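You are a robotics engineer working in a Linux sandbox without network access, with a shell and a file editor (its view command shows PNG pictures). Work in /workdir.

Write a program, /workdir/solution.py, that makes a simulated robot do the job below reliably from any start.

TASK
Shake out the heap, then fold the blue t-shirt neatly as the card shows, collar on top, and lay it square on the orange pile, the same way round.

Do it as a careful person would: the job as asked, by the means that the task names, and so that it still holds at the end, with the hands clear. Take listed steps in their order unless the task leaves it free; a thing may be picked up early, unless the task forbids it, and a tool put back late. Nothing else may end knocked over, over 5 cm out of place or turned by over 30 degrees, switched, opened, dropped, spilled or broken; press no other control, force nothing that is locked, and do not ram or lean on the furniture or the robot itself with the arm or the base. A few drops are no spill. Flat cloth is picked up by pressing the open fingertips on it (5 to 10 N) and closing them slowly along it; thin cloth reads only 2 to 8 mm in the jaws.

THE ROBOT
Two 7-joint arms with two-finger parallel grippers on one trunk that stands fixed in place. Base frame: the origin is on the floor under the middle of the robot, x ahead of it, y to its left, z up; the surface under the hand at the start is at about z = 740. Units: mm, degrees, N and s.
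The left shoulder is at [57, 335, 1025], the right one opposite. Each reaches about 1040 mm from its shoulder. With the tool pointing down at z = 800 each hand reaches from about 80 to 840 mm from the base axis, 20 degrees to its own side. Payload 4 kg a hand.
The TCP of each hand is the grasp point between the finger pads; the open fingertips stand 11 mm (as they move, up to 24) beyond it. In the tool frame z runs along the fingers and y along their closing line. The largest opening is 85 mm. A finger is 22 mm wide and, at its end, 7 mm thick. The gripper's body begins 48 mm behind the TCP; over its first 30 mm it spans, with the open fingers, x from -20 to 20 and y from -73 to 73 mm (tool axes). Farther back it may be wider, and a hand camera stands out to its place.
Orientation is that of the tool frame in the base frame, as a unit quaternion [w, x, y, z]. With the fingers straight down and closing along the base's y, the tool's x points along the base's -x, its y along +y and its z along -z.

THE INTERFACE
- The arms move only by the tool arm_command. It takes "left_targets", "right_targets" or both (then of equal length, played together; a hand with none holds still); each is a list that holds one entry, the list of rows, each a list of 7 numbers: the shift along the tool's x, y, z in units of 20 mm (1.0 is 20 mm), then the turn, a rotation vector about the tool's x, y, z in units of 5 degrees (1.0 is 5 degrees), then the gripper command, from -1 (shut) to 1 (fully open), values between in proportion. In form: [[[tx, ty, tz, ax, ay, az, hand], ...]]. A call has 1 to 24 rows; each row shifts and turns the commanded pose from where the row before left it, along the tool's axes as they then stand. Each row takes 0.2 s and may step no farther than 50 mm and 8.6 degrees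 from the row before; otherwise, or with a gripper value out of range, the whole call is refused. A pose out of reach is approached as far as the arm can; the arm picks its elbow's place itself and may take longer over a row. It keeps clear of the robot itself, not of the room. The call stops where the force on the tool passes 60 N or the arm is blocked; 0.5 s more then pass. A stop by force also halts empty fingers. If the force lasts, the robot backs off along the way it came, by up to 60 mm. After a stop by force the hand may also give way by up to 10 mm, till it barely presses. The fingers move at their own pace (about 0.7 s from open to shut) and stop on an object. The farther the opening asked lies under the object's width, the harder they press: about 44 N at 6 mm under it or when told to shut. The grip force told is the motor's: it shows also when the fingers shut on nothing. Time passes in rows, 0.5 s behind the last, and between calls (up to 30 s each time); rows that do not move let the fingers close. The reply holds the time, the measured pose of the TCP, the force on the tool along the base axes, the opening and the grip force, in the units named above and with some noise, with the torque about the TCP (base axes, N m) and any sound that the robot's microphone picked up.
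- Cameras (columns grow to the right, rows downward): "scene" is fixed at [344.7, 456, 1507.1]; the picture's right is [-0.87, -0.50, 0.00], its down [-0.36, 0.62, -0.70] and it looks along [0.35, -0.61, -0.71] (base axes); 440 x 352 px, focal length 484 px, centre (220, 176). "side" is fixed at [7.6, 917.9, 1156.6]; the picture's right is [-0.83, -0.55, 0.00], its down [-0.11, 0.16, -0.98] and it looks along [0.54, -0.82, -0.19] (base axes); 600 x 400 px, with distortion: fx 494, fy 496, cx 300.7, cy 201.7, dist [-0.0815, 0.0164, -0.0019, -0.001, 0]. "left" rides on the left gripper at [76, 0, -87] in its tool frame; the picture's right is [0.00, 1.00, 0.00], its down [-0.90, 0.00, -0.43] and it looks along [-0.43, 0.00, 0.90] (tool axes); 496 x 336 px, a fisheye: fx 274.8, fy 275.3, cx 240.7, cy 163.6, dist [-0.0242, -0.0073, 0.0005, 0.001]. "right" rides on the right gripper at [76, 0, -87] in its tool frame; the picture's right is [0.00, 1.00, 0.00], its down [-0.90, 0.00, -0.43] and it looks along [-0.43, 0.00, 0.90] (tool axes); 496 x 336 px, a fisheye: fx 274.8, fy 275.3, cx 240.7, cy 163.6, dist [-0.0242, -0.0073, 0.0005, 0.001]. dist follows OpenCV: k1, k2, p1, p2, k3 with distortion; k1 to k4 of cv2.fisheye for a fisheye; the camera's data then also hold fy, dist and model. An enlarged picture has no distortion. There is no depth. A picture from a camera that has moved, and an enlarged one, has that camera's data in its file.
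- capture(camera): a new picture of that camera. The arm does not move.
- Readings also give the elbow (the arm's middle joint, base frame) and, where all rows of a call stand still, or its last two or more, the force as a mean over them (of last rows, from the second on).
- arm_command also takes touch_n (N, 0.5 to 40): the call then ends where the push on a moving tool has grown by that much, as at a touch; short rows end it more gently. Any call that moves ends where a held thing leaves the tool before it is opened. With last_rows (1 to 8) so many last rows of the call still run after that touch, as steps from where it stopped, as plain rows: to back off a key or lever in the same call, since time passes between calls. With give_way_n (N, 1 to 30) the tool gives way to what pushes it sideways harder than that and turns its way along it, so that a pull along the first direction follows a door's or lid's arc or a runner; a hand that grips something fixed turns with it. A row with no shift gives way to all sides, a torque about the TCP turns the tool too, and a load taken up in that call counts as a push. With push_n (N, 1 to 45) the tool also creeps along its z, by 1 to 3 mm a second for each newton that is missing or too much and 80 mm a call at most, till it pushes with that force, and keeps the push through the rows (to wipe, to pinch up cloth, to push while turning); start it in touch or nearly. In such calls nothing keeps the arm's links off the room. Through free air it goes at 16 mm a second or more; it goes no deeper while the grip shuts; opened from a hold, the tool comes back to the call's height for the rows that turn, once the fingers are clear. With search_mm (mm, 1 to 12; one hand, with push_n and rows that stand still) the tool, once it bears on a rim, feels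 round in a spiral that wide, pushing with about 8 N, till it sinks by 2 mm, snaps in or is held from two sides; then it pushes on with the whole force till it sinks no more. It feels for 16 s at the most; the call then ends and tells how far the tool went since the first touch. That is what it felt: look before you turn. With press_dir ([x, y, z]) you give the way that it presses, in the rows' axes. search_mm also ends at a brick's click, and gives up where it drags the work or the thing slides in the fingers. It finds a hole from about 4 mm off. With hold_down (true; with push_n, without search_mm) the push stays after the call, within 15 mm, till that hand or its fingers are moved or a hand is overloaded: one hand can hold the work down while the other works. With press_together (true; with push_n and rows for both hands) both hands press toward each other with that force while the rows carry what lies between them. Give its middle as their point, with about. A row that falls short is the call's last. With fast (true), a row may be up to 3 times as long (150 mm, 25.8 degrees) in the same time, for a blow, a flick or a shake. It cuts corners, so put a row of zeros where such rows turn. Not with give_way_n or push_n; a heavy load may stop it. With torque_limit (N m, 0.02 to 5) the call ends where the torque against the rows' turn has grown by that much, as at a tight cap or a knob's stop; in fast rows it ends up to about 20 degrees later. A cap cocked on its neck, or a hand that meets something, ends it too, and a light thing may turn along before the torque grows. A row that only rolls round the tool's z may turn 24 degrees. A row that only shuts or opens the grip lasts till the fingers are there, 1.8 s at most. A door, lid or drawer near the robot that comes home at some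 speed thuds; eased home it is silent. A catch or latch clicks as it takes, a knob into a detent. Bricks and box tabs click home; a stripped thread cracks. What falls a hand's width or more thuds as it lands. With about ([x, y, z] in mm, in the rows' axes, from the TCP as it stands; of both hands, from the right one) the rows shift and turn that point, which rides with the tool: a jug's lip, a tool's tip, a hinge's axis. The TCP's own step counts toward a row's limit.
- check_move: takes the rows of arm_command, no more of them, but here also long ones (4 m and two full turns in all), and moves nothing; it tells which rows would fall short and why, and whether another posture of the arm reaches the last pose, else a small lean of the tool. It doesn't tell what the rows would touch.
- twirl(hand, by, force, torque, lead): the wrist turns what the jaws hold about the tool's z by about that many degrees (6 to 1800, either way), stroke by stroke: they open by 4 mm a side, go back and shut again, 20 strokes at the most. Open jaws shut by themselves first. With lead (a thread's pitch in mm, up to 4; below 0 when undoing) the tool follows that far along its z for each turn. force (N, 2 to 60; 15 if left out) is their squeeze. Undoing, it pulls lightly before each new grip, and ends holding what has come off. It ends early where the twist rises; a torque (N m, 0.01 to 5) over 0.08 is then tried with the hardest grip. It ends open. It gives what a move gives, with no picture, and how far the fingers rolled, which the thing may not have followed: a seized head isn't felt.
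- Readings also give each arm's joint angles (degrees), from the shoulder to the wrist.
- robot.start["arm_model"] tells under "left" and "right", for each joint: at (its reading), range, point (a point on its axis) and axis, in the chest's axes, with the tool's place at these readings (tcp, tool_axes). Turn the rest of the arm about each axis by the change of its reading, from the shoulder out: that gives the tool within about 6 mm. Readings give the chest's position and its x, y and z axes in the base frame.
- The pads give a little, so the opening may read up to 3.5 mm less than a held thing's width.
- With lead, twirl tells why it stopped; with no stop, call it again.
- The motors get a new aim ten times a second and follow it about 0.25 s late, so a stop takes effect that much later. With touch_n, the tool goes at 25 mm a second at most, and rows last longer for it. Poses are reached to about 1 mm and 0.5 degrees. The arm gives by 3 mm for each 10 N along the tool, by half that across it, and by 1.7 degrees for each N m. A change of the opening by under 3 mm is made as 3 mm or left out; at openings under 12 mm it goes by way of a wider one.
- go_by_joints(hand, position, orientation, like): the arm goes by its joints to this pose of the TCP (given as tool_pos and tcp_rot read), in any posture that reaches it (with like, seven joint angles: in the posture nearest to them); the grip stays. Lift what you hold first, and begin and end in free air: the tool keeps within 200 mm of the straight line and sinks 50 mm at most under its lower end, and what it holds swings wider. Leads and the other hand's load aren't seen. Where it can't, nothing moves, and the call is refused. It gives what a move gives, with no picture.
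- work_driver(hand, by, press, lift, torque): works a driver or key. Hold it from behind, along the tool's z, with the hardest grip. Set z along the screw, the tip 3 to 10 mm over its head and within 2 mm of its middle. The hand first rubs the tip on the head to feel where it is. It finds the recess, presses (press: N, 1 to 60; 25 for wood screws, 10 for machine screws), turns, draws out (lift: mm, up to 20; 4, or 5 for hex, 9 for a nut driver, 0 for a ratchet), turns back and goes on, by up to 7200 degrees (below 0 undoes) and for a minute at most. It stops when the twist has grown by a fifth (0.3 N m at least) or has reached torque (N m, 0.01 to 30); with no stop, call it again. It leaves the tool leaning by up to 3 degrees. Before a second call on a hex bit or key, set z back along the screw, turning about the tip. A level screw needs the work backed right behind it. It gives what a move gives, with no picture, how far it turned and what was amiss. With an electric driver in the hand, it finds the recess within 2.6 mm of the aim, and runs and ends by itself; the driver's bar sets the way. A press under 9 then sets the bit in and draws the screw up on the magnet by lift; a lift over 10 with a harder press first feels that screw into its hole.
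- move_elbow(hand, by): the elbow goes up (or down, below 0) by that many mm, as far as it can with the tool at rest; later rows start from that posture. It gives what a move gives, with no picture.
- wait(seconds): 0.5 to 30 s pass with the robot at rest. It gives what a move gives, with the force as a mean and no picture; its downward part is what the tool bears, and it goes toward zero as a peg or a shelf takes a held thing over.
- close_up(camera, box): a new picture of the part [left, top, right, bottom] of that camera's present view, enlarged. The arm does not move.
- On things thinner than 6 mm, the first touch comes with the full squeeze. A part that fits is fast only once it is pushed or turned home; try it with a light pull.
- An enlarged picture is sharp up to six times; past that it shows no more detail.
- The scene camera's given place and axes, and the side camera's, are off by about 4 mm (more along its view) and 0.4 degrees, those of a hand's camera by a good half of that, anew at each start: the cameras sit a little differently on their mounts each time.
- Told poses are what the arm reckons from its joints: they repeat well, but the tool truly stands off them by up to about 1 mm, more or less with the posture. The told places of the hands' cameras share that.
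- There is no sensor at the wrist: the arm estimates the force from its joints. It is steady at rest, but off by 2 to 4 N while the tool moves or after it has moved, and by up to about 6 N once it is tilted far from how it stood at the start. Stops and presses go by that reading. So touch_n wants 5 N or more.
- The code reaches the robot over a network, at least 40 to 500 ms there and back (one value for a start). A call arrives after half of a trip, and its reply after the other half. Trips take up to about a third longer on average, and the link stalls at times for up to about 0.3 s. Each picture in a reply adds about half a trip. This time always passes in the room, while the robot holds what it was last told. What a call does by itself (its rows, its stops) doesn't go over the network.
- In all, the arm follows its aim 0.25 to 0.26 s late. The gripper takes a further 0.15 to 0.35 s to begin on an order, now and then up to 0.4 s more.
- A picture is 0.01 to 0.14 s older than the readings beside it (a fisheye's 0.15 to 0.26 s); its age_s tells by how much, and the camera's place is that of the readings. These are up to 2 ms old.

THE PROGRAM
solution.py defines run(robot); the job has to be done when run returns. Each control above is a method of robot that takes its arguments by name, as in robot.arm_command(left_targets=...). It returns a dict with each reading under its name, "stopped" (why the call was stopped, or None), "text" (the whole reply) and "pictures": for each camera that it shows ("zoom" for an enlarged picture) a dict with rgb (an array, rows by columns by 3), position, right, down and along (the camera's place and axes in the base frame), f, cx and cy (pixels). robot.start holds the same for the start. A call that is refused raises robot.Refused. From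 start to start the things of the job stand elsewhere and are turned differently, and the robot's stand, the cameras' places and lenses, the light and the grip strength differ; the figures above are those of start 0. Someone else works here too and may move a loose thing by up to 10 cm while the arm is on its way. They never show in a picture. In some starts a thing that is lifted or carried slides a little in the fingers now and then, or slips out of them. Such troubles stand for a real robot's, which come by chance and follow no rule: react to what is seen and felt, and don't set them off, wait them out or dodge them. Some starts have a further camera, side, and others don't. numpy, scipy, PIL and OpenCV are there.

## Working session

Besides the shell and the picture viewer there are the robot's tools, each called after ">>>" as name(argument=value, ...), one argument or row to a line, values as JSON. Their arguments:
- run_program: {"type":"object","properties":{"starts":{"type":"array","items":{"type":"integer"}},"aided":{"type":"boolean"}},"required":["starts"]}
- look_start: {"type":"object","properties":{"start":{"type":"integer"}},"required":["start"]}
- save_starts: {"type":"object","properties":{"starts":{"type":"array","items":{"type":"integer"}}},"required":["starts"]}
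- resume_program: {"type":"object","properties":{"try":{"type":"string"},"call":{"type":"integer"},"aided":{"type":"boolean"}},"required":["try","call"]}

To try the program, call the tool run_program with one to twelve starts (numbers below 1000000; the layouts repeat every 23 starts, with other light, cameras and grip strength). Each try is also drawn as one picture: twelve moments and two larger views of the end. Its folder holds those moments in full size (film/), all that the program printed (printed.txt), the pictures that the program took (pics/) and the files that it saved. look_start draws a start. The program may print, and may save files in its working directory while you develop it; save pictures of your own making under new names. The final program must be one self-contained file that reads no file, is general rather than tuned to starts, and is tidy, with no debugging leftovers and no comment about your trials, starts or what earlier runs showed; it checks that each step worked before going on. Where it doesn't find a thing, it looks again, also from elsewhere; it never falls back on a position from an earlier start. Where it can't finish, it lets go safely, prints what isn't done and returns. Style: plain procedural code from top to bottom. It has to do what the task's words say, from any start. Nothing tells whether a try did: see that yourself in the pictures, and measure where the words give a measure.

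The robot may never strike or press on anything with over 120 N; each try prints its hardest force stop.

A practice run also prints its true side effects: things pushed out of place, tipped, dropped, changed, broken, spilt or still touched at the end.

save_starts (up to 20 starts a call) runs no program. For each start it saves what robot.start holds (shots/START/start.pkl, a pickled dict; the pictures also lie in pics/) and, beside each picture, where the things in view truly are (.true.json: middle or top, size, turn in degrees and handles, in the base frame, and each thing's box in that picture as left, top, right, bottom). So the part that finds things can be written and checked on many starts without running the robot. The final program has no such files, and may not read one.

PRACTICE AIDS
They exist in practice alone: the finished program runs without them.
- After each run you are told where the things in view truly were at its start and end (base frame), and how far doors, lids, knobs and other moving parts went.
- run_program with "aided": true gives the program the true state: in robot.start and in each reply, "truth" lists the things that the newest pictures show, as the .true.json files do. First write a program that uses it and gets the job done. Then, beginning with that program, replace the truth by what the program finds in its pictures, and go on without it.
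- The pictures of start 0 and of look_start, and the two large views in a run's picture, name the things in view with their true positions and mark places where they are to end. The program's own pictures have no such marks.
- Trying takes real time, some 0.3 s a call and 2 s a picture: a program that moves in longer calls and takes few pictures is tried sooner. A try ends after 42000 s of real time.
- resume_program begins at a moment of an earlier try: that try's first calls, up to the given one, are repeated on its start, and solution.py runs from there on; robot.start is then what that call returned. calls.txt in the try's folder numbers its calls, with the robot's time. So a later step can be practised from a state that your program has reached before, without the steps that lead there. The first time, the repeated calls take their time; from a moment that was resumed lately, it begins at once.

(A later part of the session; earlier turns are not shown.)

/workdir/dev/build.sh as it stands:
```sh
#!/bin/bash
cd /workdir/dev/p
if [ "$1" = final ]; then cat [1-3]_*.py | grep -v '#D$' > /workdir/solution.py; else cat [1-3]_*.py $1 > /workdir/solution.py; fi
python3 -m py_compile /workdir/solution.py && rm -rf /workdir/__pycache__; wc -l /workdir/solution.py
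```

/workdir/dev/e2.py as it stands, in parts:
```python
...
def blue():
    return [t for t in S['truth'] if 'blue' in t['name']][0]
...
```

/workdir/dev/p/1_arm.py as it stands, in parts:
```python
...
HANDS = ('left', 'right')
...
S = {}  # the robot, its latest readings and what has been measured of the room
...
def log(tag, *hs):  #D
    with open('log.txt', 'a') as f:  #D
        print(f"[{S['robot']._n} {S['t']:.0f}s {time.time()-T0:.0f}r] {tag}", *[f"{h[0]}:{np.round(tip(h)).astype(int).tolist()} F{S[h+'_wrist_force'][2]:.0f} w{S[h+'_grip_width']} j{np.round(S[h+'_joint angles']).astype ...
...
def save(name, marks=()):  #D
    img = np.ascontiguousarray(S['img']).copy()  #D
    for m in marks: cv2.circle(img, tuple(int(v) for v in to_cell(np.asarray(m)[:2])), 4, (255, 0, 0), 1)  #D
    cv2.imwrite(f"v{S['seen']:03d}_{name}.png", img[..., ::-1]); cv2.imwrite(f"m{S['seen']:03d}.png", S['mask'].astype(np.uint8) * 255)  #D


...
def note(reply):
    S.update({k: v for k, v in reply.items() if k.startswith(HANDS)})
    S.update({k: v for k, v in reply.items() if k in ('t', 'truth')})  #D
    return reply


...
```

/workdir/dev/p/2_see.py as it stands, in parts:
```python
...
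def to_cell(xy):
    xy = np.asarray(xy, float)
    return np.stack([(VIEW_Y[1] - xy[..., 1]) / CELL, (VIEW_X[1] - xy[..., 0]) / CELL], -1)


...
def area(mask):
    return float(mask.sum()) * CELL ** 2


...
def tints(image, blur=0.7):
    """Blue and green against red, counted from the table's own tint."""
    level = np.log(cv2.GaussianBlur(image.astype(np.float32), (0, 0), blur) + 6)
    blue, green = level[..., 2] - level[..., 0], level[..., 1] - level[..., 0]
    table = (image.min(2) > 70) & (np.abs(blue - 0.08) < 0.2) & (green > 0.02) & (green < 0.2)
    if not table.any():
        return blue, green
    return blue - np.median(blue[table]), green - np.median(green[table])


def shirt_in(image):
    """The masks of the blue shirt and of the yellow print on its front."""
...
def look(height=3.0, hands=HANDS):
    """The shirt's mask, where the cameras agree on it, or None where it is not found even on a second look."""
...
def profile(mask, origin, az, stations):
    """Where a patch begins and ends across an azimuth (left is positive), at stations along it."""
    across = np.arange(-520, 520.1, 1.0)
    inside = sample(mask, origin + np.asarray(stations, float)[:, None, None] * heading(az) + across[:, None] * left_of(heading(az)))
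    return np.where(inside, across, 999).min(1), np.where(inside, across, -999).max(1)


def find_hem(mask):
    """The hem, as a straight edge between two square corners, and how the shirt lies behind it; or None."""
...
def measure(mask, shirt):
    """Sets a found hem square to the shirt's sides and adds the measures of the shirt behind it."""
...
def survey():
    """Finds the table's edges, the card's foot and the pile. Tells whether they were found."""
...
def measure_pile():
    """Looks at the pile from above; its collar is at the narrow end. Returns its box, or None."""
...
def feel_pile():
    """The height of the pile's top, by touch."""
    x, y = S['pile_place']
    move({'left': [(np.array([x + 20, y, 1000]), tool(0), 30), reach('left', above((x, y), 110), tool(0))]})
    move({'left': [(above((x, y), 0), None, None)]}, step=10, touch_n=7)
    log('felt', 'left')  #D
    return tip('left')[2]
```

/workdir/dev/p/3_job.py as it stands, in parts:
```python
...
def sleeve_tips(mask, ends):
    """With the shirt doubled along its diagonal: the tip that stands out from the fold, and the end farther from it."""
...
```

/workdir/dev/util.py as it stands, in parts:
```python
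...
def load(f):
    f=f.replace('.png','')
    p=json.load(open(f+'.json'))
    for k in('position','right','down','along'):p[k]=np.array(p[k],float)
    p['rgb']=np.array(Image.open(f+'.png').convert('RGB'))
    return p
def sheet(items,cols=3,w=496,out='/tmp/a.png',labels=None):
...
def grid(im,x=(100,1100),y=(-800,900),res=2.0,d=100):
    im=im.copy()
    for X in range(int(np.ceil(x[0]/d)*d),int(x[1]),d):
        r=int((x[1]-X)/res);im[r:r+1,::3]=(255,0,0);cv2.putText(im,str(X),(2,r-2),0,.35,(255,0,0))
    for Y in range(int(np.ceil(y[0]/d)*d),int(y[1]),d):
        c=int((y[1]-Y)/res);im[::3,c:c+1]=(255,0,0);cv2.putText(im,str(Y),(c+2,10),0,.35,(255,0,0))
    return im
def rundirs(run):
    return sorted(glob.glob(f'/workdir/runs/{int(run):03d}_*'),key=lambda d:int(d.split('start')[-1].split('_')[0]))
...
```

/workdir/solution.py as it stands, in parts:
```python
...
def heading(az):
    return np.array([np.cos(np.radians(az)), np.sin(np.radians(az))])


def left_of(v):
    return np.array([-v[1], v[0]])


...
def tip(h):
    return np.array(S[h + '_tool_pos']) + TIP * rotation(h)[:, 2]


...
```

```bash
cd /workdir; ls runs | head -80; ls runs/006_*start16*/ runs/006_*start16*/pics | head -80; cat runs/006_*start16*/log.txt | cut -c1-250; cat runs/006_*start16*/pics/$(ls runs/006_*start16*/pics | grep json | grep left | head -1); cat dev/kin.py
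```

```text
002_start0
003_start0
004_start0
004_start1
004_start2
004_start3
005_start0
005_start11
005_start12
005_start14
005_start17
005_start18
005_start2
005_start3
005_start5
005_start7
005_start8
005_start9
006_start1
006_start10
006_start11
006_start13
006_start14
006_start15
006_start16
006_start17
006_start19
006_start4
006_start5
006_start6
007_start16
008_start16
009_start16
010_start16
011_start16
012_start16
013_start16
014_start16
015_start16
016_start16
runs/006_start16/:
calls.txt
film
film.png
log.txt
pics
printed.txt
solution.py
v004_heap.png
v009_a.png
v014_b.png
v021_c.png
v029_d.png
v036_e.png

runs/006_start16/pics:
000_left.json
000_left.png
000_right.json
000_right.png
000_scene.json
000_scene.png
000_side.json
000_side.png
005_right.json
005_right.png
012_right.json
012_right.png
020_left.json
020_left.png
026_scene.json
026_scene.png
030_right.json
030_right.png
037_scene.json
037_scene.png
041_right.json
041_right.png
046_scene.json
046_scene.png
050_right.json
050_right.png
051_zoom.json
051_zoom.png
[2 8.4s 6r] home l: [400, 288, 1230] Fz-1.7 w85.2 j[-17, -13, -19, 88, -3, 79, -2] 
[3 18.1s 13r] home r: [400, -112, 1290] Fz2.0 w85.2 j[27, 4, -19, 61, 17, 99, -41] 
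   truth [[536, -95, 742], [581, -175, 742], [616, -196, 741], [543, -28, 741], [703, -102, 742]] 0.2 813.0
[5 29.6s 169r] shut r: [723, -114, 765] Fz3.1 w3.2 j[17, 71, -5, 36, 5, 73, -45] 
[6 33.5s 228r] hang r: [599, 177, 1319] Fz0.5 w3.2 j[29, 25, -24, 55, 16, 42, -6] 
   truth [[604, 178, 858], [591, 133, 894], [614, 229, 1123], [532, 195, 1017], [598, 206, 1262]] 0.1 1320.0
[7 37.7s 285r] laid r: [432, -424, 790] Fz1.8 w3.2 j[-24, 34, -13, 118, 14, 29, 46] 
[8 42.7s 326r] away r: [401, -110, 1290] Fz-0.3 w85.2 j[9, 7, -43, 59, 22, 101, -44] 
   truth [[558, -80, 755], [515, -133, 742], [490, -313, 769], [413, -183, 760], [402, -409, 780]] 0.37 790.0
[10 53.4s 422r] shut r: [570, -83, 766] Fz4.1 w2.4 j[7, 58, -37, 79, 39, 56, -2] 
[11 57.3s 464r] hang r: [602, 176, 1320] Fz1.6 w2.4 j[19, 29, -47, 54, 35, 45, -16] 
   truth [[607, 181, 1309], [542, 200, 1017], [648, 249, 804], [609, 205, 962], [566, 97, 869]] 0.14 1317.0
[12 61.5s 510r] laid r: [429, -425, 793] Fz1.2 w2.4 j[-41, 40, -38, 117, 42, 38, 20] 
[13 64.0s 543r] look l: [431, 38, 1291] Fz-0.4 w85.2 j[23, 20, -49, 46, 38, 107, -54] 
   truth [[424, -430, 782], [471, -251, 749], [549, 9, 755], [463, -168, 758], [547, -139, 742]] 0.38 789.0
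[15 70.2s 629r] shut l: [547, 8, 766] Fz3.6 w3.2 j[10, 65, -52, 74, 52, 64, 14] 
[16 74.2s 679r] hang2 l: [722, 104, 1216] Fz-2.4 w2.8 j[-1, 41, -64, 40, 50, 80, 53] r: [720, -332, 1221] Fz1.1 w2.4 j[-32, 38, -65, 48, 33, 75, 75] 
[17 77.4s 715r] stretched [-0.5, -4.6, -2.4] [0.7, 7.0, 1.7] l: [719, 164, 1220] Fz-2.4 w2.8 j[-12, 40, -69, 45, 48, 78, 57] r: [720, -389, 1220] Fz1.7 w2.4 j[-37, 39, -66, 45, 31, 77, 82] 
   truth [[726, -393, 1210], [716, -161, 1043], [729, 163, 1208], [746, -232, 939], [733, 0, 1034]] 0.16 1218.0
[19 81.0s 763r] laid2 l: [292, 160, 780] Fz0.9 w2.8 j[2, 39, -47, 135, 62, 32, -10] r: [292, -387, 780] Fz0.7 w2.4 j[-40, 32, -34, 144, 64, 19, 37] 
[20 86.7s 789r] away l: [401, 287, 1230] Fz-2.0 w84.8 j[-100, 18, -135, 87, 27, 85, -32] r: [402, -109, 1286] Fz0.7 w85.2 j[-112, -6, -147, 61, 10, 97, -33] 
   truth [[310, -456, 754], [414, -208, 746], [210, -1, 744], [570, -255, 743], [439, -35, 742]] 0.63 776.0
[23 96.3s 855r] shut l: [214, -1, 765] Fz10.3 w3.6 j[-103, -37, -159, 122, -29, 26, 2] r: [570, -256, 766] Fz9.3 w3.2 j[-158, -50, -151, 91, -30, 47, 163] 
[24 101.2s 914r] hang2 l: [722, 102, 1213] Fz-2.8 w3.6 j[-151, -34, -146, 42, -27, 74, 84] r: [718, -322, 1217] Fz1.2 w2.8 j[-167, -32, -130, 49, -49, 82, 113] 
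[25 103.7s 942r] stretched [-0.3, 0.2, -2.0] [1.5, 2.5, 1.3] l: [720, 146, 1220] Fz-2.0 w3.6 j[-154, -32, -143, 44, -31, 75, 89] r: [720, -372, 1220] Fz1.3 w2.8 j[-175, -33, -132, 46, -51, 85, 116] 
   truth [[712, -267, 881], [729, 14, 897], [727, 144, 1211], [731, -368, 1203], [764, -109, 1146]] 0.16 1218.0
[27 107.7s 983r] laid2 l: [289, 141, 781] Fz0.3 w3.6 j[-126, -31, -155, 134, -36, 22, 92] r: [293, -365, 777] Fz0.2 w2.8 j[-168, -31, -146, 145, -62, 19, 170] 
[28 113.2s 995r] away l: [402, 287, 1230] Fz-2.5 w84.8 j[-119, 15, -143, 87, 18, 82, -23] r: [398, -111, 1290] Fz1.4 w84.8 j[-95, -40, -48, 60, -53, 117, 12] 
   truth [[570, -261, 742], [560, 12, 743], [287, 136, 751], [305, -354, 751], [366, -104, 752]] 0.7 764.0
[30 124.2s 1082r] shut l: [560, 11, 766] Fz7.5 w3.2 j[-136, -58, -151, 72, -29, 57, 77] r: [571, -259, 766] Fz8.8 w3.6 j[-144, -60, -123, 90, -56, 62, 129] 
[31 127.2s 1109r] hang2 l: [720, 16, 1214] Fz-2.8 w2.8 j[-146, -40, -146, 29, -25, 79, 73] r: [718, -240, 1217] Fz1.5 w3.2 j[-152, -36, -112, 50, -57, 83, 108] 
[32 128.7s 1121r] stretched [-0.8, -0.7, -2.4] [0.6, 3.6, -0.1] l: [719, 37, 1222] Fz-2.4 w2.8 j[-147, -38, -146, 32, -25, 79, 76] r: [720, -262, 1220] Fz-0.1 w3.2 j[-155, -36, -113, 49, -58, 85, 110] 
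   truth [[733, -258, 1201], [737, 31, 1203], [760, 53, 864], [741, -272, 860], [752, -95, 793]] 0.12 1220.0
[34 133.0s 1157r] laid2 l: [290, 31, 780] Fz-0.2 w2.8 j[-111, -37, -152, 119, -32, 32, 72] r: [292, -253, 780] Fz0.2 w3.2 j[-125, -38, -123, 142, -68, 34, 150] 
[35 138.6s 1177r] away l: [402, 288, 1231] Fz-1.9 w85.2 j[-109, 17, -139, 87, 23, 83, -27] r: [400, -114, 1290] Fz1.1 w85.2 j[-95, -39, -50, 60, -51, 116, 11] 
   truth [[267, -244, 760], [301, 28, 746], [609, 75, 755], [592, -296, 741], [684, -96, 743]] 0.88 772.0
{"position": [429.6, 200.3, 1092.2], "right": [-0.0002, 1.0, 0.0003], "down": [0.9036, 0.0001, 0.4282], "along": [0.4282, 0.0004, -0.9036], "f": 274.8, "cx": 240.7, "cy": 163.6, "fy": 275.3, "dist": [-0.0242, -0.0073, 0.0005, 0.001], "model": "fisheye", "age_s": 0.217}import numpy as np,pickle
from scipy.spatial.transform import Rotation as Rot
from scipy.optimize import least_squares
D=pickle.load(open('/workdir/shots/0/start.pkl','rb'));M=D['arm_model'];CH=np.array([0,0,1025.])
def fk(h,q):
    m=M[h];R=np.eye(3);t=np.zeros(3);pts=[]
    for i in range(7):
        p=np.array(m['point'][i]);pts.append(R@p+t+CH)
        Q=Rot.from_rotvec(np.array(m['axis'][i])*np.radians(q[i]-m['at'][i])).as_matrix()
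        t=t+R@(p-Q@p);R=R@Q
    return R@np.array(m['tcp'])+t+CH,R@np.array(m['tool_axes']).T,np.array(pts)
def ik(h,p,R,q0,w=0.02):
    lo,hi=np.array(M[h]['range']).T
    def f(q):
        a,B,_=fk(h,q)
        return np.r_[a-p,np.degrees(Rot.from_matrix(B.T@R).as_rotvec())*3,w*(q-q0)]
    r=least_squares(f,np.clip(q0,lo+1,hi-1),bounds=(lo,hi))
    return r.x,np.linalg.norm(r.fun[:6])
def frame(z,x):
    z=np.array(z,float);z/=np.linalg.norm(z);x=np.array(x,float);x-=z*(x@z);x/=np.linalg.norm(x)
    return np.stack([x,np.cross(z,x),z],1)
```

```bash
cd /workdir/dev; cat > p/t1.py <<'E'


def run(robot):
    S.update(robot=robot, aim={}, opening={h: 85 for h in HANDS}, middle=0.0, misses=0)
    note(robot.start)
    ok = survey()
    log(f'ok {ok}', *HANDS)
    S['pile_top'] = feel_pile()
    pile = measure_pile()
    for t in S.get('truth') or []:
        if 'orange' in t['name']: log(str({k: v for k, v in t.items() if k in ('name', 'middle', 'top', 'turn', 'turn_deg', 'size', 'top_z')}))
    mask = look()
    log('looked', *HANDS)
    save('heap')
E
./build.sh t1.py; python3 - <<'E'
import json
print(json.dumps(json.load(open('/workdir/shots/0/pics/000_scene.true.json')))[:2500])
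E
```

```text
1006 /workdir/solution.py
{"time_s": 0.0, "things": [{"name": "blue t-shirt", "centre": [573.0, 13.0, 768.0], "corners": [[521.0, 121.0, 753.0], [513.0, -82.0, 751.0], [660.0, -79.0, 747.0], [617.0, 102.0, 778.0]], "top_z": 813.0, "own_corners": [[522.0, 55.0, 742.0], [513.0, -37.0, 742.0], [530.0, -74.0, 741.0], [566.0, 106.0, 741.0]], "lies_open": 0.2, "neck": [656.0, -46.0, 742.0], "box": [181, 221, 264, 334]}, {"name": "folded orange t-shirt", "centre": [435.0, 391.0, 771.0], "size": [189.0, 229.0, 21.0], "yaw": -94.0, "tilt": 0, "foot_top_z": [761.0, 782.0]}, {"name": "folded orange t-shirt", "centre": [445.0, 391.0, 750.0], "size": [189.0, 229.0, 21.0], "yaw": -96.0, "tilt": 0, "foot_top_z": [738.0, 762.0]}]}
```

>>> run_program(
  starts=[0,2,3,7,12,17,18,19],
  aided=true,
)

```text
start 0: the program ran to its end; ended at 33 s after 14 calls; force stops 0; side effects: none; picture: runs/017_start0/film.png
truly, at the start (base frame, mm): blue t-shirt middle [573.0, 13.0, 768.0], its own corners (two of the hem, then the upper outer ends) [[522.0, 55.0, 742.0], [513.0, -37.0, 742.0], [530.0, -74.0, 741.0], [566.0, 106.0, 741.0]], the middle of its top edge [656.0, -46.0, 742.0], 20% lying open; folded orange t-shirt middle [435.0, 391.0, 771.0], turned -94.0 degrees; folded orange t-shirt middle [445.0, 391.0, 750.0], turned -96.0 degrees
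truly, at the end (base frame, mm): blue t-shirt middle [573.0, 13.0, 768.0], its own corners (two of the hem, then the upper outer ends) [[522.0, 55.0, 742.0], [513.0, -37.0, 742.0], [530.0, -74.0, 741.0], [566.0, 106.0, 741.0]], the middle of its top edge [656.0, -46.0, 742.0], 20% lying open

start 2: the program ran to its end; ended at 34 s after 14 calls; force stops 0; side effects: none; picture: runs/017_start2/film.png
truly, at the start (base frame, mm): blue t-shirt middle [607.0, -13.0, 768.0], its own corners (two of the hem, then the upper outer ends) [[548.0, 16.0, 742.0], [561.0, -75.0, 742.0], [585.0, -107.0, 741.0], [579.0, 76.0, 741.0]], the middle of its top edge [701.0, -52.0, 742.0], 21% lying open; folded orange t-shirt middle [400.0, 344.0, 771.0], turned -89.0 degrees; folded orange t-shirt middle [410.0, 348.0, 750.0], turned -91.0 degrees; folding card middle [829.0, 101.0, 873.0], turned -85.0 degrees
truly, at the end (base frame, mm): blue t-shirt middle [607.0, -13.0, 768.0], its own corners (two of the hem, then the upper outer ends) [[548.0, 16.0, 742.0], [561.0, -75.0, 742.0], [585.0, -107.0, 741.0], [579.0, 76.0, 741.0]], the middle of its top edge [701.0, -52.0, 742.0], 21% lying open

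start 3: the program ran to its end; ended at 33 s after 14 calls; force stops 0; side effects: none; picture: runs/017_start3/film.png
truly, at the start (base frame, mm): blue t-shirt middle [616.0, -102.0, 768.0], its own corners (two of the hem, then the upper outer ends) [[551.0, -108.0, 742.0], [608.0, -179.0, 742.0], [646.0, -194.0, 741.0], [546.0, -41.0, 741.0]], the middle of its top edge [717.0, -86.0, 742.0], 20% lying open; folded orange t-shirt middle [491.0, 294.0, 771.0], turned -94.0 degrees; folded orange t-shirt middle [501.0, 293.0, 750.0], turned -97.0 degrees
truly, at the end (base frame, mm): blue t-shirt middle [616.0, -102.0, 768.0], its own corners (two of the hem, then the upper outer ends) [[551.0, -108.0, 742.0], [608.0, -179.0, 742.0], [646.0, -194.0, 741.0], [546.0, -41.0, 741.0]], the middle of its top edge [717.0, -86.0, 742.0], 20% lying open

start 7: the program ran to its end; ended at 36 s after 14 calls; force stops 0; side effects: none; picture: runs/017_start7/film.png
truly, at the start (base frame, mm): blue t-shirt middle [589.0, -161.0, 768.0], its own corners (two of the hem, then the upper outer ends) [[524.0, -150.0, 742.0], [563.0, -234.0, 742.0], [596.0, -257.0, 741.0], [535.0, -84.0, 741.0]], the middle of its top edge [690.0, -169.0, 742.0], 20% lying open; folded orange t-shirt middle [442.0, 292.0, 771.0], turned -81.0 degrees; folded orange t-shirt middle [454.0, 303.0, 750.0], turned -84.0 degrees; folding card middle [827.0, -29.0, 873.0], turned -92.0 degrees
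truly, at the end (base frame, mm): blue t-shirt middle [589.0, -161.0, 768.0], its own corners (two of the hem, then the upper outer ends) [[524.0, -150.0, 742.0], [563.0, -234.0, 742.0], [596.0, -257.0, 741.0], [535.0, -84.0, 741.0]], the middle of its top edge [690.0, -169.0, 742.0], 20% lying open

start 12: the program ran to its end; ended at 35 s after 14 calls; force stops 0; side effects: none; picture: runs/017_start12/film.png
truly, at the start (base frame, mm): blue t-shirt middle [620.0, -48.0, 768.0], its own corners (two of the hem, then the upper outer ends) [[570.0, -5.0, 742.0], [559.0, -96.0, 742.0], [576.0, -134.0, 741.0], [614.0, 45.0, 741.0]], the middle of its top edge [702.0, -108.0, 742.0], 20% lying open; folded orange t-shirt middle [481.0, 396.0, 771.0], turned -109.0 degrees; folded orange t-shirt middle [490.0, 399.0, 750.0], turned -112.0 degrees
truly, at the end (base frame, mm): blue t-shirt middle [620.0, -48.0, 768.0], its own corners (two of the hem, then the upper outer ends) [[570.0, -5.0, 742.0], [559.0, -96.0, 742.0], [576.0, -134.0, 741.0], [614.0, 45.0, 741.0]], the middle of its top edge [702.0, -108.0, 742.0], 20% lying open

start 17: the program ran to its end; ended at 34 s after 14 calls; force stops 0; side effects: none; picture: runs/017_start17/film.png
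truly, at the start (base frame, mm): blue t-shirt middle [586.0, -188.0, 768.0], its own corners (two of the hem, then the upper outer ends) [[527.0, -160.0, 742.0], [541.0, -251.0, 742.0], [566.0, -283.0, 741.0], [556.0, -100.0, 741.0]], the middle of its top edge [681.0, -224.0, 742.0], 20% lying open; folded orange t-shirt middle [482.0, 194.0, 771.0], turned -94.0 degrees; folded orange t-shirt middle [492.0, 194.0, 750.0], turned -96.0 degrees
truly, at the end (base frame, mm): blue t-shirt middle [586.0, -188.0, 768.0], its own corners (two of the hem, then the upper outer ends) [[527.0, -160.0, 742.0], [541.0, -251.0, 742.0], [566.0, -283.0, 741.0], [556.0, -100.0, 741.0]], the middle of its top edge [681.0, -224.0, 742.0], 20% lying open

start 18: the program ran to its end; ended at 35 s after 14 calls; force stops 0; side effects: none; picture: runs/017_start18/film.png
truly, at the start (base frame, mm): blue t-shirt middle [555.0, -72.0, 768.0], its own corners (two of the hem, then the upper outer ends) [[504.0, -30.0, 742.0], [495.0, -122.0, 742.0], [512.0, -159.0, 741.0], [548.0, 21.0, 741.0]], the middle of its top edge [638.0, -131.0, 742.0], 20% lying open; folded orange t-shirt middle [381.0, 392.0, 771.0], turned -73.0 degrees; folded orange t-shirt middle [390.0, 404.0, 750.0], turned -76.0 degrees; folding card middle [820.0, 93.0, 873.0], turned -91.0 degrees
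truly, at the end (base frame, mm): blue t-shirt middle [555.0, -72.0, 768.0], its own corners (two of the hem, then the upper outer ends) [[504.0, -30.0, 742.0], [495.0, -122.0, 742.0], [512.0, -159.0, 741.0], [548.0, 21.0, 741.0]], the middle of its top edge [638.0, -131.0, 742.0], 20% lying open

start 19: the program ran to its end; ended at 32 s after 14 calls; force stops 0; side effects: none; picture: runs/017_start19/film.png
truly, at the start (base frame, mm): blue t-shirt middle [599.0, -127.0, 768.0], its own corners (two of the hem, then the upper outer ends) [[544.0, -91.0, 742.0], [545.0, -182.0, 742.0], [566.0, -218.0, 741.0], [582.0, -35.0, 741.0]], the middle of its top edge [688.0, -177.0, 742.0], 21% lying open; folded orange t-shirt middle [399.0, 344.0, 771.0], turned -89.0 degrees; folded orange t-shirt middle [409.0, 348.0, 750.0], turned -91.0 degrees; folding card middle [850.0, -44.0, 873.0], turned -95.0 degrees
truly, at the end (base frame, mm): blue t-shirt middle [599.0, -127.0, 768.0], its own corners (two of the hem, then the upper outer ends) [[544.0, -91.0, 742.0], [545.0, -182.0, 742.0], [566.0, -218.0, 741.0], [582.0, -35.0, 741.0]], the middle of its top edge [688.0, -177.0, 742.0], 21% lying open
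```

```bash
cd /workdir/dev; for d in ../runs/017_*; do echo $d; cut -c1-260 $d/log.txt; done; rm -f /tmp/a.png; python3 - <<'E'
from util import *
L=[];N=[]
for d in rundirs(17):
    L.append(grid(np.array(Image.open(glob.glob(d+'/v*_survey.png')[0])),x=(120,920),y=(-760,640)));N.append(d[-7:])
    m=np.array(Image.open(d+'/m000.png'))
    cs=cv2.findContours(m,cv2.RETR_LIST,cv2.CHAIN_APPROX_NONE)[0]
    cv2.drawContours(L[-1],cs,-1,(0,255,0),1)
sheet(L,cols=3,w=560,labels=N)
E
```

```text
../runs/017_start0
[2 9s 6r] home l:[450,190,1267] F-0 w85.2 j[10,10,-19,51,10,107,-25]
[3 18s 13r] home r:[450,-190,1267] F2 w85.2 j[9,11,-22,51,11,108,-26]
[8 20s 17r] survey near 254.0 right -422.0 far 520.0 middle -60 fold_y 0
[8 20s 17r] ok True l:[450,191,1266] F-0 w85.2 j[10,-2,-19,70,12,87,-27] r:[449,-190,1267] F0 w85.2 j[7,-2,-22,70,12,87,-27]
[10 27s 23r] STOP stopped in row 9 (left hand): the force on the tool changed by as much as was asked; the commanded pose now lies on the row's line, as far along as th l:[430,405,776] F6 w30.4 j[-11,32,1,119,-2,29,14]
[10 27s 23r] felt l:[430,405,776] F6 w30.4 j[-11,32,1,119,-2,29,14]
[12 30s 27r] pile {'middle': array([433.78498822, 395.80150306]), 'az': np.float64(-3.4049520653859133), 'length': np.float64(220.3267291401885), 'width': np.float64(178.63605586411194)} [121. 129. 144. 150. 157. 161.]
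[12 30s 27r] {'name': 'folded orange t-shirt', 'size': [189.0, 229.0, 21.0]}
[12 30s 27r] {'name': 'folded orange t-shirt', 'size': [189.0, 229.0, 21.0]}
[15 33s 30r] truth [[522,55,742],[513,-37,742],[530,-74,741],[566,106,741],[656,-46,742]] 0.2 top813.0
[15 33s 30r] looked l:[450,160,1267] F0 w85.2 j[19,12,-13,48,10,108,-28] r:[451,-221,1266] F0 w85.2 j[5,9,-19,53,8,107,-20]
../runs/017_start12
[2 9s 7r] home l:[450,190,1267] F-1 w85.3 j[13,10,-16,51,9,107,-24]
[3 18s 13r] home r:[450,-190,1267] F-0 w85.3 j[9,11,-21,51,11,108,-25]
[8 20s 18r] survey near 255.0 right -426.0 far 520.0 middle -68 fold_y -10
[8 20s 18r] ok True l:[450,191,1266] F-2 w85.3 j[13,-2,-16,70,12,87,-27] r:[450,-191,1266] F1 w85.3 j[8,-2,-21,70,12,87,-27]
[10 28s 25r] STOP stopped in row 10 (left hand): the force on the tool changed by as much as was asked; the commanded pose now lies on the row's line, as far along as t l:[482,412,777] F5 w29.5 j[-11,36,0,109,0,35,11]
[10 28s 25r] felt l:[482,412,777] F5 w29.5 j[-11,36,0,109,0,35,11]
[12 31s 29r] pile {'middle': array([482.74618084, 401.44768856]), 'az': np.float64(-19.593403341561157), 'length': np.float64(218.40575300631582), 'width': np.float64(179.6062414680042)} [125. 135. 144. 152. 157. 163.]
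[12 31s 29r] {'name': 'folded orange t-shirt', 'size': [189.0, 229.0, 21.0]}
[12 31s 29r] {'name': 'folded orange t-shirt', 'size': [189.0, 229.0, 21.0]}
[15 34s 33r] truth [[570,-5,742],[559,-96,742],[576,-134,741],[614,45,741],[702,-108,742]] 0.2 top813.0
[15 34s 33r] looked l:[449,156,1267] F0 w85.3 j[20,12,-14,48,10,108,-29] r:[449,-224,1267] F0 w85.3 j[5,8,-18,53,8,106,-19]
../runs/017_start17
[2 8s 6r] home l:[450,190,1267] F0 w85.3 j[11,11,-18,51,10,108,-25]
[3 16s 11r] home r:[450,-190,1267] F0 w85.3 j[11,10,-18,51,10,108,-25]
[8 18s 16r] survey near 255.0 right -520.0 far 520.0 middle -209 fold_y -198
[8 18s 16r] ok True l:[450,190,1266] F1 w85.3 j[11,-3,-18,71,12,86,-27] r:[450,-190,1266] F0 w85.3 j[11,-2,-18,71,12,87,-27]
[10 26s 22r] STOP stopped in row 9 (left hand): the force on the tool changed by as much as was asked; the commanded pose now lies on the row's line, as far along as th l:[480,201,780] F-0 w29.9 j[9,37,-11,106,11,38,-27]
[10 26s 22r] felt l:[480,201,780] F-0 w29.9 j[9,37,-11,106,11,38,-27]
[12 29s 26r] pile {'middle': array([483.37456802, 199.99288916]), 'az': np.float64(-3.2630272724515237), 'length': np.float64(213.90406339993882), 'width': np.float64(174.62905382831516)} [119. 129. 145. 143. 155. 159.]
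[12 29s 26r] {'name': 'folded orange t-shirt', 'size': [189.0, 229.0, 21.0]}
[12 29s 26r] {'name': 'folded orange t-shirt', 'size': [189.0, 229.0, 21.0]}
[15 32s 30r] truth [[527,-160,742],[541,-251,742],[566,-283,741],[556,-100,741],[681,-224,742]] 0.2 top813.0
[15 32s 30r] looked l:[452,87,1266] F2 w85.3 j[29,19,-17,39,16,112,-37] r:[450,-293,1267] F0 w85.3 j[0,6,-8,56,3,105,-7]
../runs/017_start18
[2 10s 6r] home l:[450,190,1267] F2 w85.2 j[12,10,-17,51,10,107,-24]
[3 19s 13r] home r:[450,-190,1267] F1 w85.2 j[9,11,-22,51,11,108,-25]
[8 20s 17r] survey near 206.0 right -426.0 far 520.0 middle -68 fold_y -10
[8 20s 17r] ok True l:[450,190,1267] F0 w85.2 j[12,-2,-17,70,12,87,-27] r:[450,-190,1266] F1 w85.2 j[7,-2,-22,70,12,87,-27]
[10 28s 23r] STOP stopped in row 9 (left hand): the force on the tool changed by as much as was asked; the commanded pose now lies on the row's line, as far along as th l:[378,402,777] F5 w30.0 j[-10,28,4,128,-4,24,18]
[10 28s 23r] felt l:[378,402,777] F5 w30.0 j[-10,28,4,128,-4,24,18]
[12 31s 27r] pile {'middle': array([384.8788594 , 395.25799587]), 'az': np.float64(17.173209821370335), 'length': np.float64(218.12198805975453), 'width': np.float64(176.15882766150037)} [119. 133. 143. 149. 155. 158.]
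[12 31s 27r] {'name': 'folded orange t-shirt', 'size': [189.0, 229.0, 21.0]}
[12 31s 27r] {'name': 'folded orange t-shirt', 'size': [189.0, 229.0, 21.0]}
[15 35s 31r] truth [[504,-30,742],[495,-122,742],[512,-159,741],[548,21,741],[638,-131,742]] 0.2 top813.0
[15 35s 31r] looked l:[450,156,1267] F1 w85.2 j[22,12,-10,48,9,108,-28] r:[450,-224,1267] F0 w85.2 j[5,8,-18,53,8,106,-20]
../runs/017_start19
[2 9s 6r] home l:[450,190,1267] F-1 w85.3 j[12,10,-17,51,9,107,-24]
[3 18s 13r] home r:[450,-190,1267] F-2 w85.3 j[9,11,-21,51,11,108,-25]
[8 19s 17r] survey near 203.0 right -478.0 far 520.0 middle -111 fold_y -44
[8 19s 17r] ok True l:[449,191,1266] F0 w85.3 j[12,-2,-17,70,12,87,-27] r:[450,-191,1266] F-2 w85.3 j[7,-3,-21,71,12,86,-27]
[10 26s 23r] STOP stopped in row 9 (left hand): the force on the tool changed by as much as was asked; the commanded pose now lies on the row's line, as far along as th l:[394,352,776] F5 w29.6 j[-4,28,0,127,0,25,4]
[10 26s 23r] felt l:[394,352,776] F5 w29.6 j[-4,28,0,127,0,25,4]
[12 29s 27r] pile {'middle': array([398.91734759, 343.81952855]), 'az': np.float64(1.5838100486489566), 'length': np.float64(222.30531281964625), 'width': np.float64(180.15233948236715)} [119. 133. 141. 151. 160. 163.]
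[12 29s 27r] {'name': 'folded orange t-shirt', 'size': [189.0, 229.0, 21.0]}
[12 29s 27r] {'name': 'folded orange t-shirt', 'size': [189.0, 229.0, 21.0]}
[15 32s 30r] truth [[544,-91,742],[545,-182,742],[566,-218,741],[582,-35,741],[688,-177,742]] 0.21 top813.0
[15 32s 30r] looked l:[450,134,1267] F-0 w85.3 j[24,14,-12,46,11,110,-32] r:[450,-246,1267] F-2 w85.3 j[2,7,-16,55,6,106,-15]
../runs/017_start2
[2 9s 6r] home l:[450,190,1267] F-0 w85.3 j[16,10,-12,51,8,107,-24]
[3 17s 12r] home r:[451,-190,1267] F-0 w85.3 j[13,10,-14,51,8,107,-24]
[8 19s 16r] survey near 207.0 right -477.0 far 520.0 middle -110 fold_y -44
[8 19s 17r] ok True l:[451,190,1267] F0 w85.3 j[16,-2,-13,71,13,87,-27] r:[450,-190,1268] F-0 w85.3 j[14,-2,-15,71,13,87,-27]
[10 27s 23r] STOP stopped in row 9 (left hand): the force on the tool changed by as much as was asked; the commanded pose now lies on the row's line, as far along as th l:[399,350,780] F-1 w30.4 j[-2,28,3,125,-3,26,7]
[10 27s 23r] felt l:[399,350,780] F-1 w30.4 j[-2,28,3,125,-3,26,7]
[12 30s 27r] pile {'middle': array([404.66688003, 345.25648172]), 'az': np.float64(1.4861996303309297), 'length': np.float64(218.67067637489208), 'width': np.float64(176.22583361549113)} [115. 125. 135. 149. 153. 161.]
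[12 30s 27r] {'name': 'folded orange t-shirt', 'size': [189.0, 229.0, 21.0]}
[12 30s 27r] {'name': 'folded orange t-shirt', 'size': [189.0, 229.0, 21.0]}
[15 33s 30r] truth [[548,16,742],[561,-75,742],[585,-107,741],[579,76,741],[701,-52,742]] 0.21 top813.0
[15 33s 30r] looked l:[449,135,1268] F2 w84.8 j[26,14,-9,46,10,109,-30] r:[449,-245,1267] F-1 w85.3 j[8,7,-9,55,5,105,-15]
../runs/017_start3
[2 9s 7r] home l:[451,190,1267] F2 w85.2 j[14,10,-14,51,9,107,-24]
[3 18s 13r] home r:[450,-190,1267] F0 w85.2 j[9,11,-21,51,11,107,-25]
[8 20s 18r] survey near 254.0 right -520.0 far 520.0 middle -162 fold_y -104
[8 20s 18r] ok True l:[451,190,1266] F2 w85.2 j[14,-2,-15,71,12,87,-27] r:[450,-191,1266] F-1 w85.2 j[8,-2,-21,70,13,87,-27]
[10 27s 24r] STOP stopped in row 9 (left hand): the force on the tool changed by as much as was asked; the commanded pose now lies on the row's line, as far along as th l:[492,298,778] F6 w30.4 j[1,36,-5,108,5,36,-8]
[10 27s 24r] felt l:[492,298,778] F6 w30.4 j[1,36,-5,108,5,36,-8]
[12 30s 28r] pile {'middle': array([491.84761917, 293.17649395]), 'az': np.float64(-3.68414165616133), 'length': np.float64(218.9289373246571), 'width': np.float64(179.59428025387473)} [117. 135. 146. 149. 155. 161.]
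[12 30s 28r] {'name': 'folded orange t-shirt', 'size': [189.0, 229.0, 21.0]}
[12 30s 28r] {'name': 'folded orange t-shirt', 'size': [189.0, 229.0, 21.0]}
[15 32s 31r] truth [[551,-108,742],[608,-179,742],[646,-194,741],[546,-41,741],[717,-86,742]] 0.2 top813.0
[15 32s 31r] looked l:[449,109,1267] F2 w85.2 j[27,16,-13,43,13,110,-34] r:[450,-271,1267] F2 w85.2 j[0,6,-13,56,4,105,-11]
../runs/017_start7
[2 9s 6r] home l:[450,190,1268] F0 w85.1 j[13,10,-16,51,10,108,-24]
[3 19s 13r] home r:[450,-190,1267] F-0 w85.1 j[10,11,-19,51,10,108,-25]
[8 21s 18r] survey near 206.0 right -520.0 far 520.0 middle -162 fold_y -104
[8 21s 18r] ok True l:[451,191,1267] F0 w85.1 j[13,-2,-16,71,12,87,-27] r:[450,-190,1267] F-1 w85.1 j[10,-2,-20,71,12,87,-28]
[10 29s 24r] STOP stopped in row 8 (left hand): the force on the tool changed by as much as was asked; the commanded pose now lies on the row's line, as far along as th l:[438,298,781] F1 w30.4 j[1,32,-5,118,6,31,-10]
[10 29s 24r] felt l:[438,298,781] F1 w30.4 j[1,32,-5,118,6,31,-10]
[12 32s 27r] pile {'middle': array([443.12377376, 294.47990141]), 'az': np.float64(9.049250907458514), 'length': np.float64(218.89780042544726), 'width': np.float64(178.99958317490865)} [121. 133. 141. 151. 157. 161.]
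[12 32s 27r] {'name': 'folded orange t-shirt', 'size': [189.0, 229.0, 21.0]}
[12 32s 27r] {'name': 'folded orange t-shirt', 'size': [189.0, 229.0, 21.0]}
[15 35s 31r] truth [[524,-150,742],[563,-234,742],[596,-257,741],[535,-84,741],[690,-169,742]] 0.2 top813.0
[15 35s 31r] looked l:[449,110,1267] F-1 w85.1 j[26,17,-17,42,14,111,-35] r:[450,-271,1267] F-1 w85.1 j[2,6,-11,56,4,105,-11]
```

View /tmp/a.png

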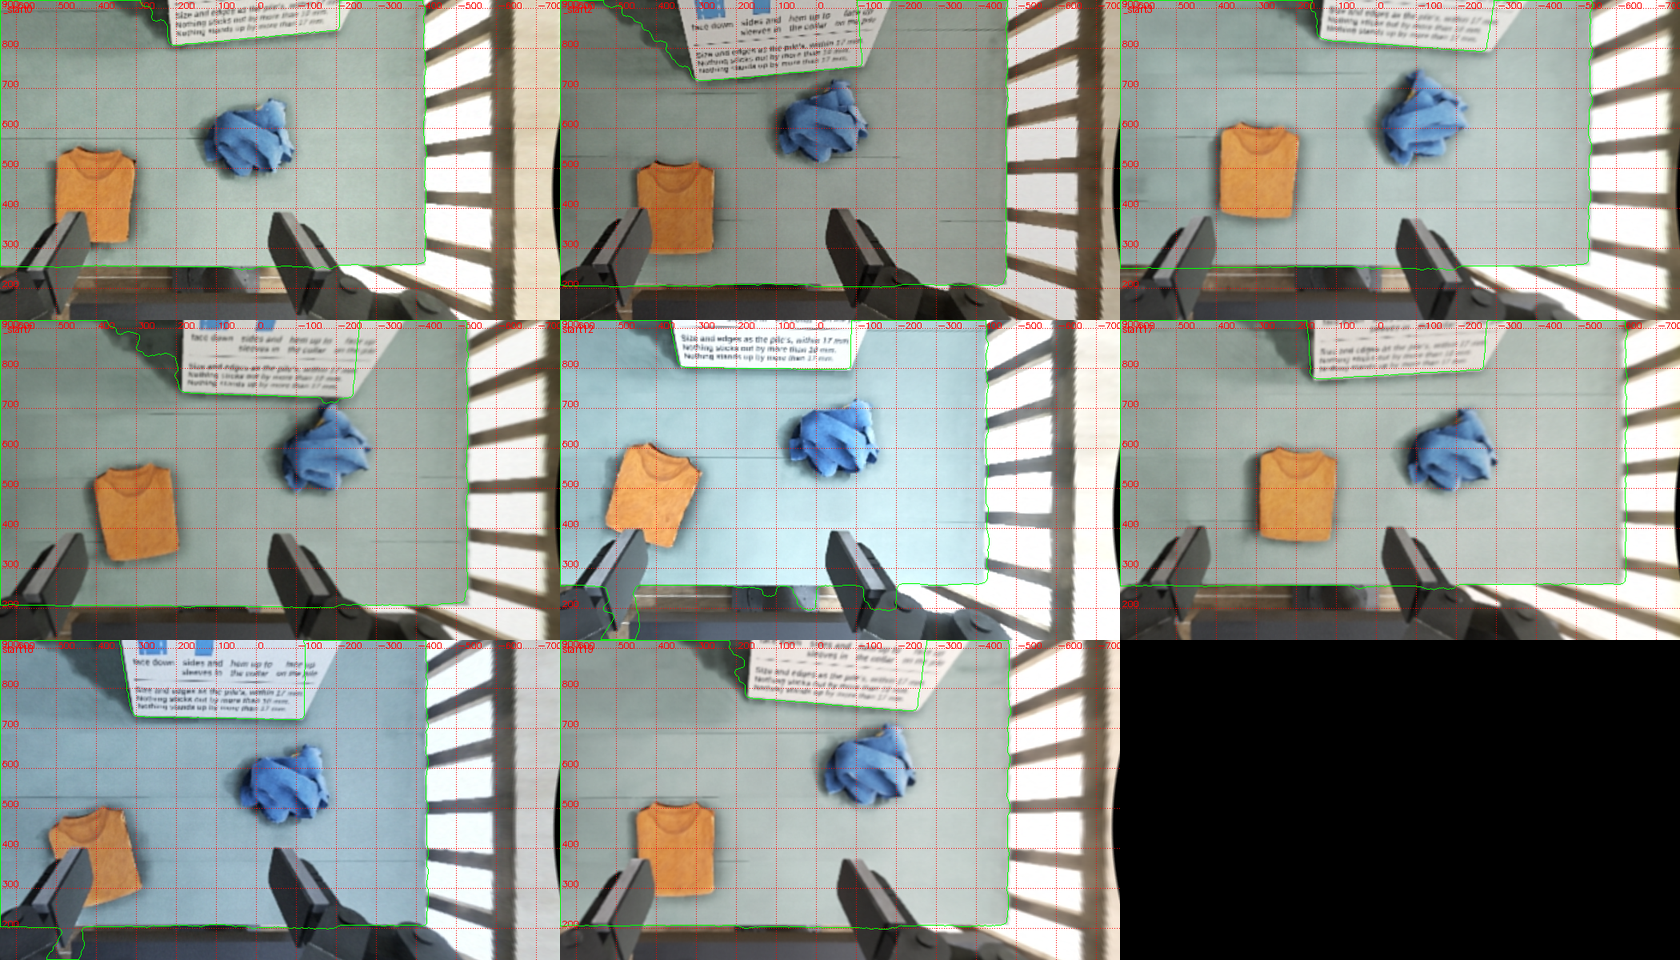

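```bash
cd /workdir/dev; python3 - <<'E'
import re
s=open('p/2_see.py').read()
s=s.replace("across = np.arange(-520, 520.1, 1.0)","across = np.arange(-900, 900.1, 1.0)")
s=s.replace('''    table = (image.min(2) > 70) & (np.abs(blue - 0.08) < 0.2) & (green > 0.02) & (green < 0.2)
    if not table.any():
        return blue, green
    return blue - np.median(blue[table]), green - np.median(green[table])
''','''    first, last = to_cell([[700, 550], [280, -400]]).astype(int)
    part = np.s_[first[1]:last[1], first[0]:last[0]]
    table = (image[part].min(2) > 50) & (blue[part] > -0.35) & (blue[part] < 0.48)
    if not table.any():
        return blue, green
    return blue - np.median(blue[part][table]), green - np.median(green[part][table])
''')
s=s.replace("return tip('left')[2]\n","return tip('left')[2] + 0.6 * max(S['left_wrist_force'][2], 0)\n")
open('p/2_see.py','w').write(s)
E
./build.sh; cat > off.py <<'E'
import sys,os
sys.path.insert(0,'/workdir')
from util import *
os.makedirs('/tmp/w',exist_ok=True); os.chdir('/tmp/w')
sys.dont_write_bytecode=True
import solution as X
from solution import *
class R: _n=0
S.update(robot=R(),t=0,room=True,near=250,far=790,right=-425,middle=-60,misses=0,print=0,pile_top=780,pile_edge=290,fold_y=-10)
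S['pile_gap']=np.full((400,700),999.)
LOG=[]
X.log=lambda t,*a:LOG.append(t)
def crop(im,m,half=200,r=(50,380)):
    c=int(np.argwhere(m)[:,1].mean()); c=min(max(c,half),700-half)
    return im[r[0]:r[1],c-half:c+half]
def dot(im,p,col=(255,0,0),r=4): cv2.circle(im,tuple(int(v) for v in to_cell(np.asarray(p)[:2])),r,col,2)
E
python3 - <<'E'
from off import *
L=[];N=[]
for d in rundirs(5)+rundirs(6):
    for k in 'd':
        f=glob.glob(f'{d}/v*_{k}.png')
        if not f: continue
        im=np.array(Image.open(f[0]).convert('RGB')); m,y=shirt_in(im); S['print']=area(y)
        LOG.clear(); sh=find_hem(m)
        if sh:
            sh=measure(m,sh)
            for s in(-1,1): dot(im,sh['hem']+s*157*left_of(heading(sh['az'])))
            dot(im,sh['hem']-sh['length']*heading(sh['az']),(0,255,0))
        print(d[-11:],k,int(S['print']),' | '.join(LOG))
        L.append(crop(im,m));N.append(d[-11:])
sheet(L,cols=6,w=290,labels=N)
E
```

```text
994 /workdir/solution.py
/006_start1 d 2256 hem misfit 12.7 az -26.0
/006_start4 d 0 hem misfit 9.3 az -102.0
/006_start5 d 228 hem misfit 4.7 az -92.0 | measure hem=[464.0, -203.0] az=-89.0 misfit=5.0 length=367.0 hem_waves=40.0 side_waves=8.0 shoulders=[300.0, 367.0] sleeves=[154.0, 174.0] face_up=False
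/006_start6 d 0 hem misfit 11.6 az 102.0
006_start10 d 0 hem misfit 3.5 az 4.0 | measure hem=[590.0, -119.0] az=-1.0 misfit=4.0 length=310.0 hem_waves=14.0 side_waves=62.0 shoulders=[315.0, 303.0] sleeves=[238.0, 243.0] face_up=False
006_start11 d 0 hem misfit 11.9 az 92.0
006_start14 d 0 hem misfit 11.2 az -18.0
006_start15 d 0 hem misfit 3.2 az 4.0 | measure hem=[585.0, -53.0] az=-0.0 misfit=3.0 length=317.0 hem_waves=8.0 side_waves=46.0 shoulders=[317.0, 313.0] sleeves=[235.0, 242.0] face_up=False
006_start16 d 0 hem misfit 3.9 az 4.0 | measure hem=[587.0, -108.0] az=-0.0 misfit=4.0 length=315.0 hem_waves=8.0 side_waves=52.0 shoulders=[315.0, 307.0] sleeves=[252.0, 235.0] face_up=False
006_start17 d 0 hem misfit 13.0 az 158.0
006_start19 d 0 hem misfit 2.8 az 2.0 | measure hem=[594.0, -101.0] az=1.0 misfit=3.0 length=322.0 hem_waves=6.0 side_waves=46.0 shoulders=[321.0, 318.0] sleeves=[262.0, 245.0] face_up=False
```

View /tmp/a.png

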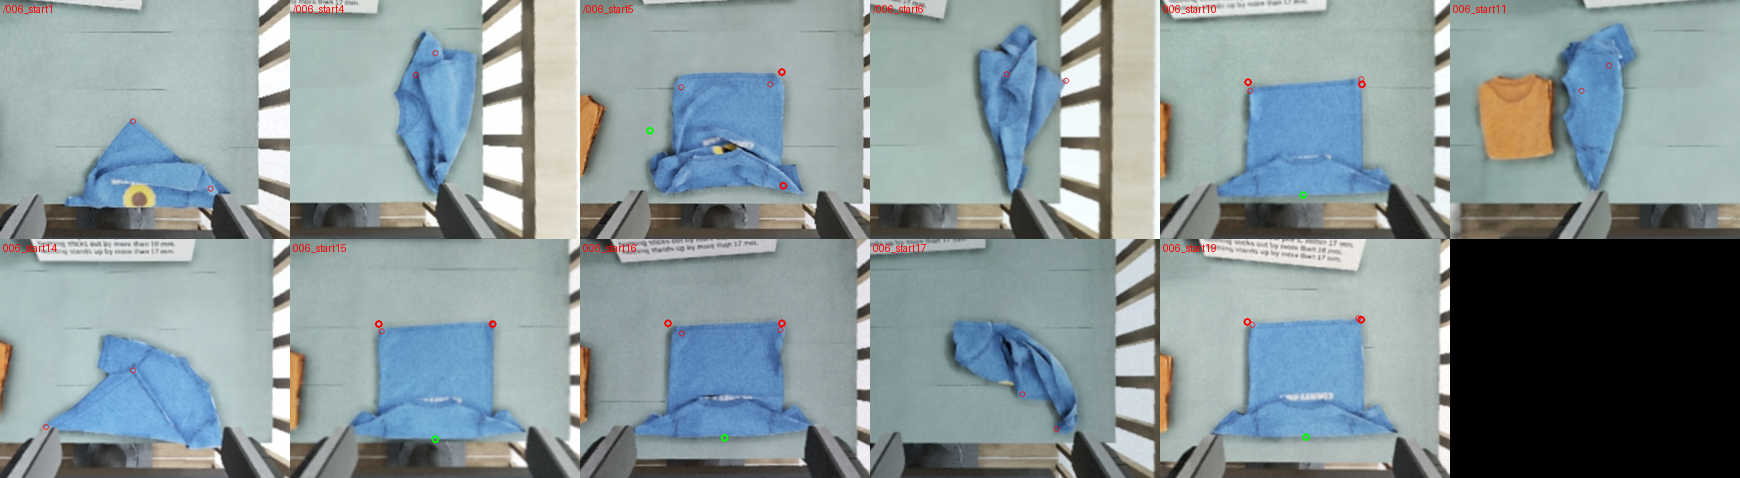

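```bash
cd /workdir/dev; rm /tmp/a.png; python3 - <<'E'
from off import *
L=[];N=[]
for d in rundirs(5)+rundirs(6):
    f=glob.glob(f'{d}/v*_c.png')
    if not f: continue
    im=np.array(Image.open(f[0]).convert('RGB')); m,y=shirt_in(im); S['near']=150; S['right']=-700
    a,b=sleeve_tips(m,[np.array([300,200.]),np.array([300,-300.])])
    dot(im,a);dot(im,b,(0,255,0))
    L.append(crop(im,m));N.append(d[-11:])
sheet(L,cols=6,w=290,labels=N)
E
```

```text
(no output)
```

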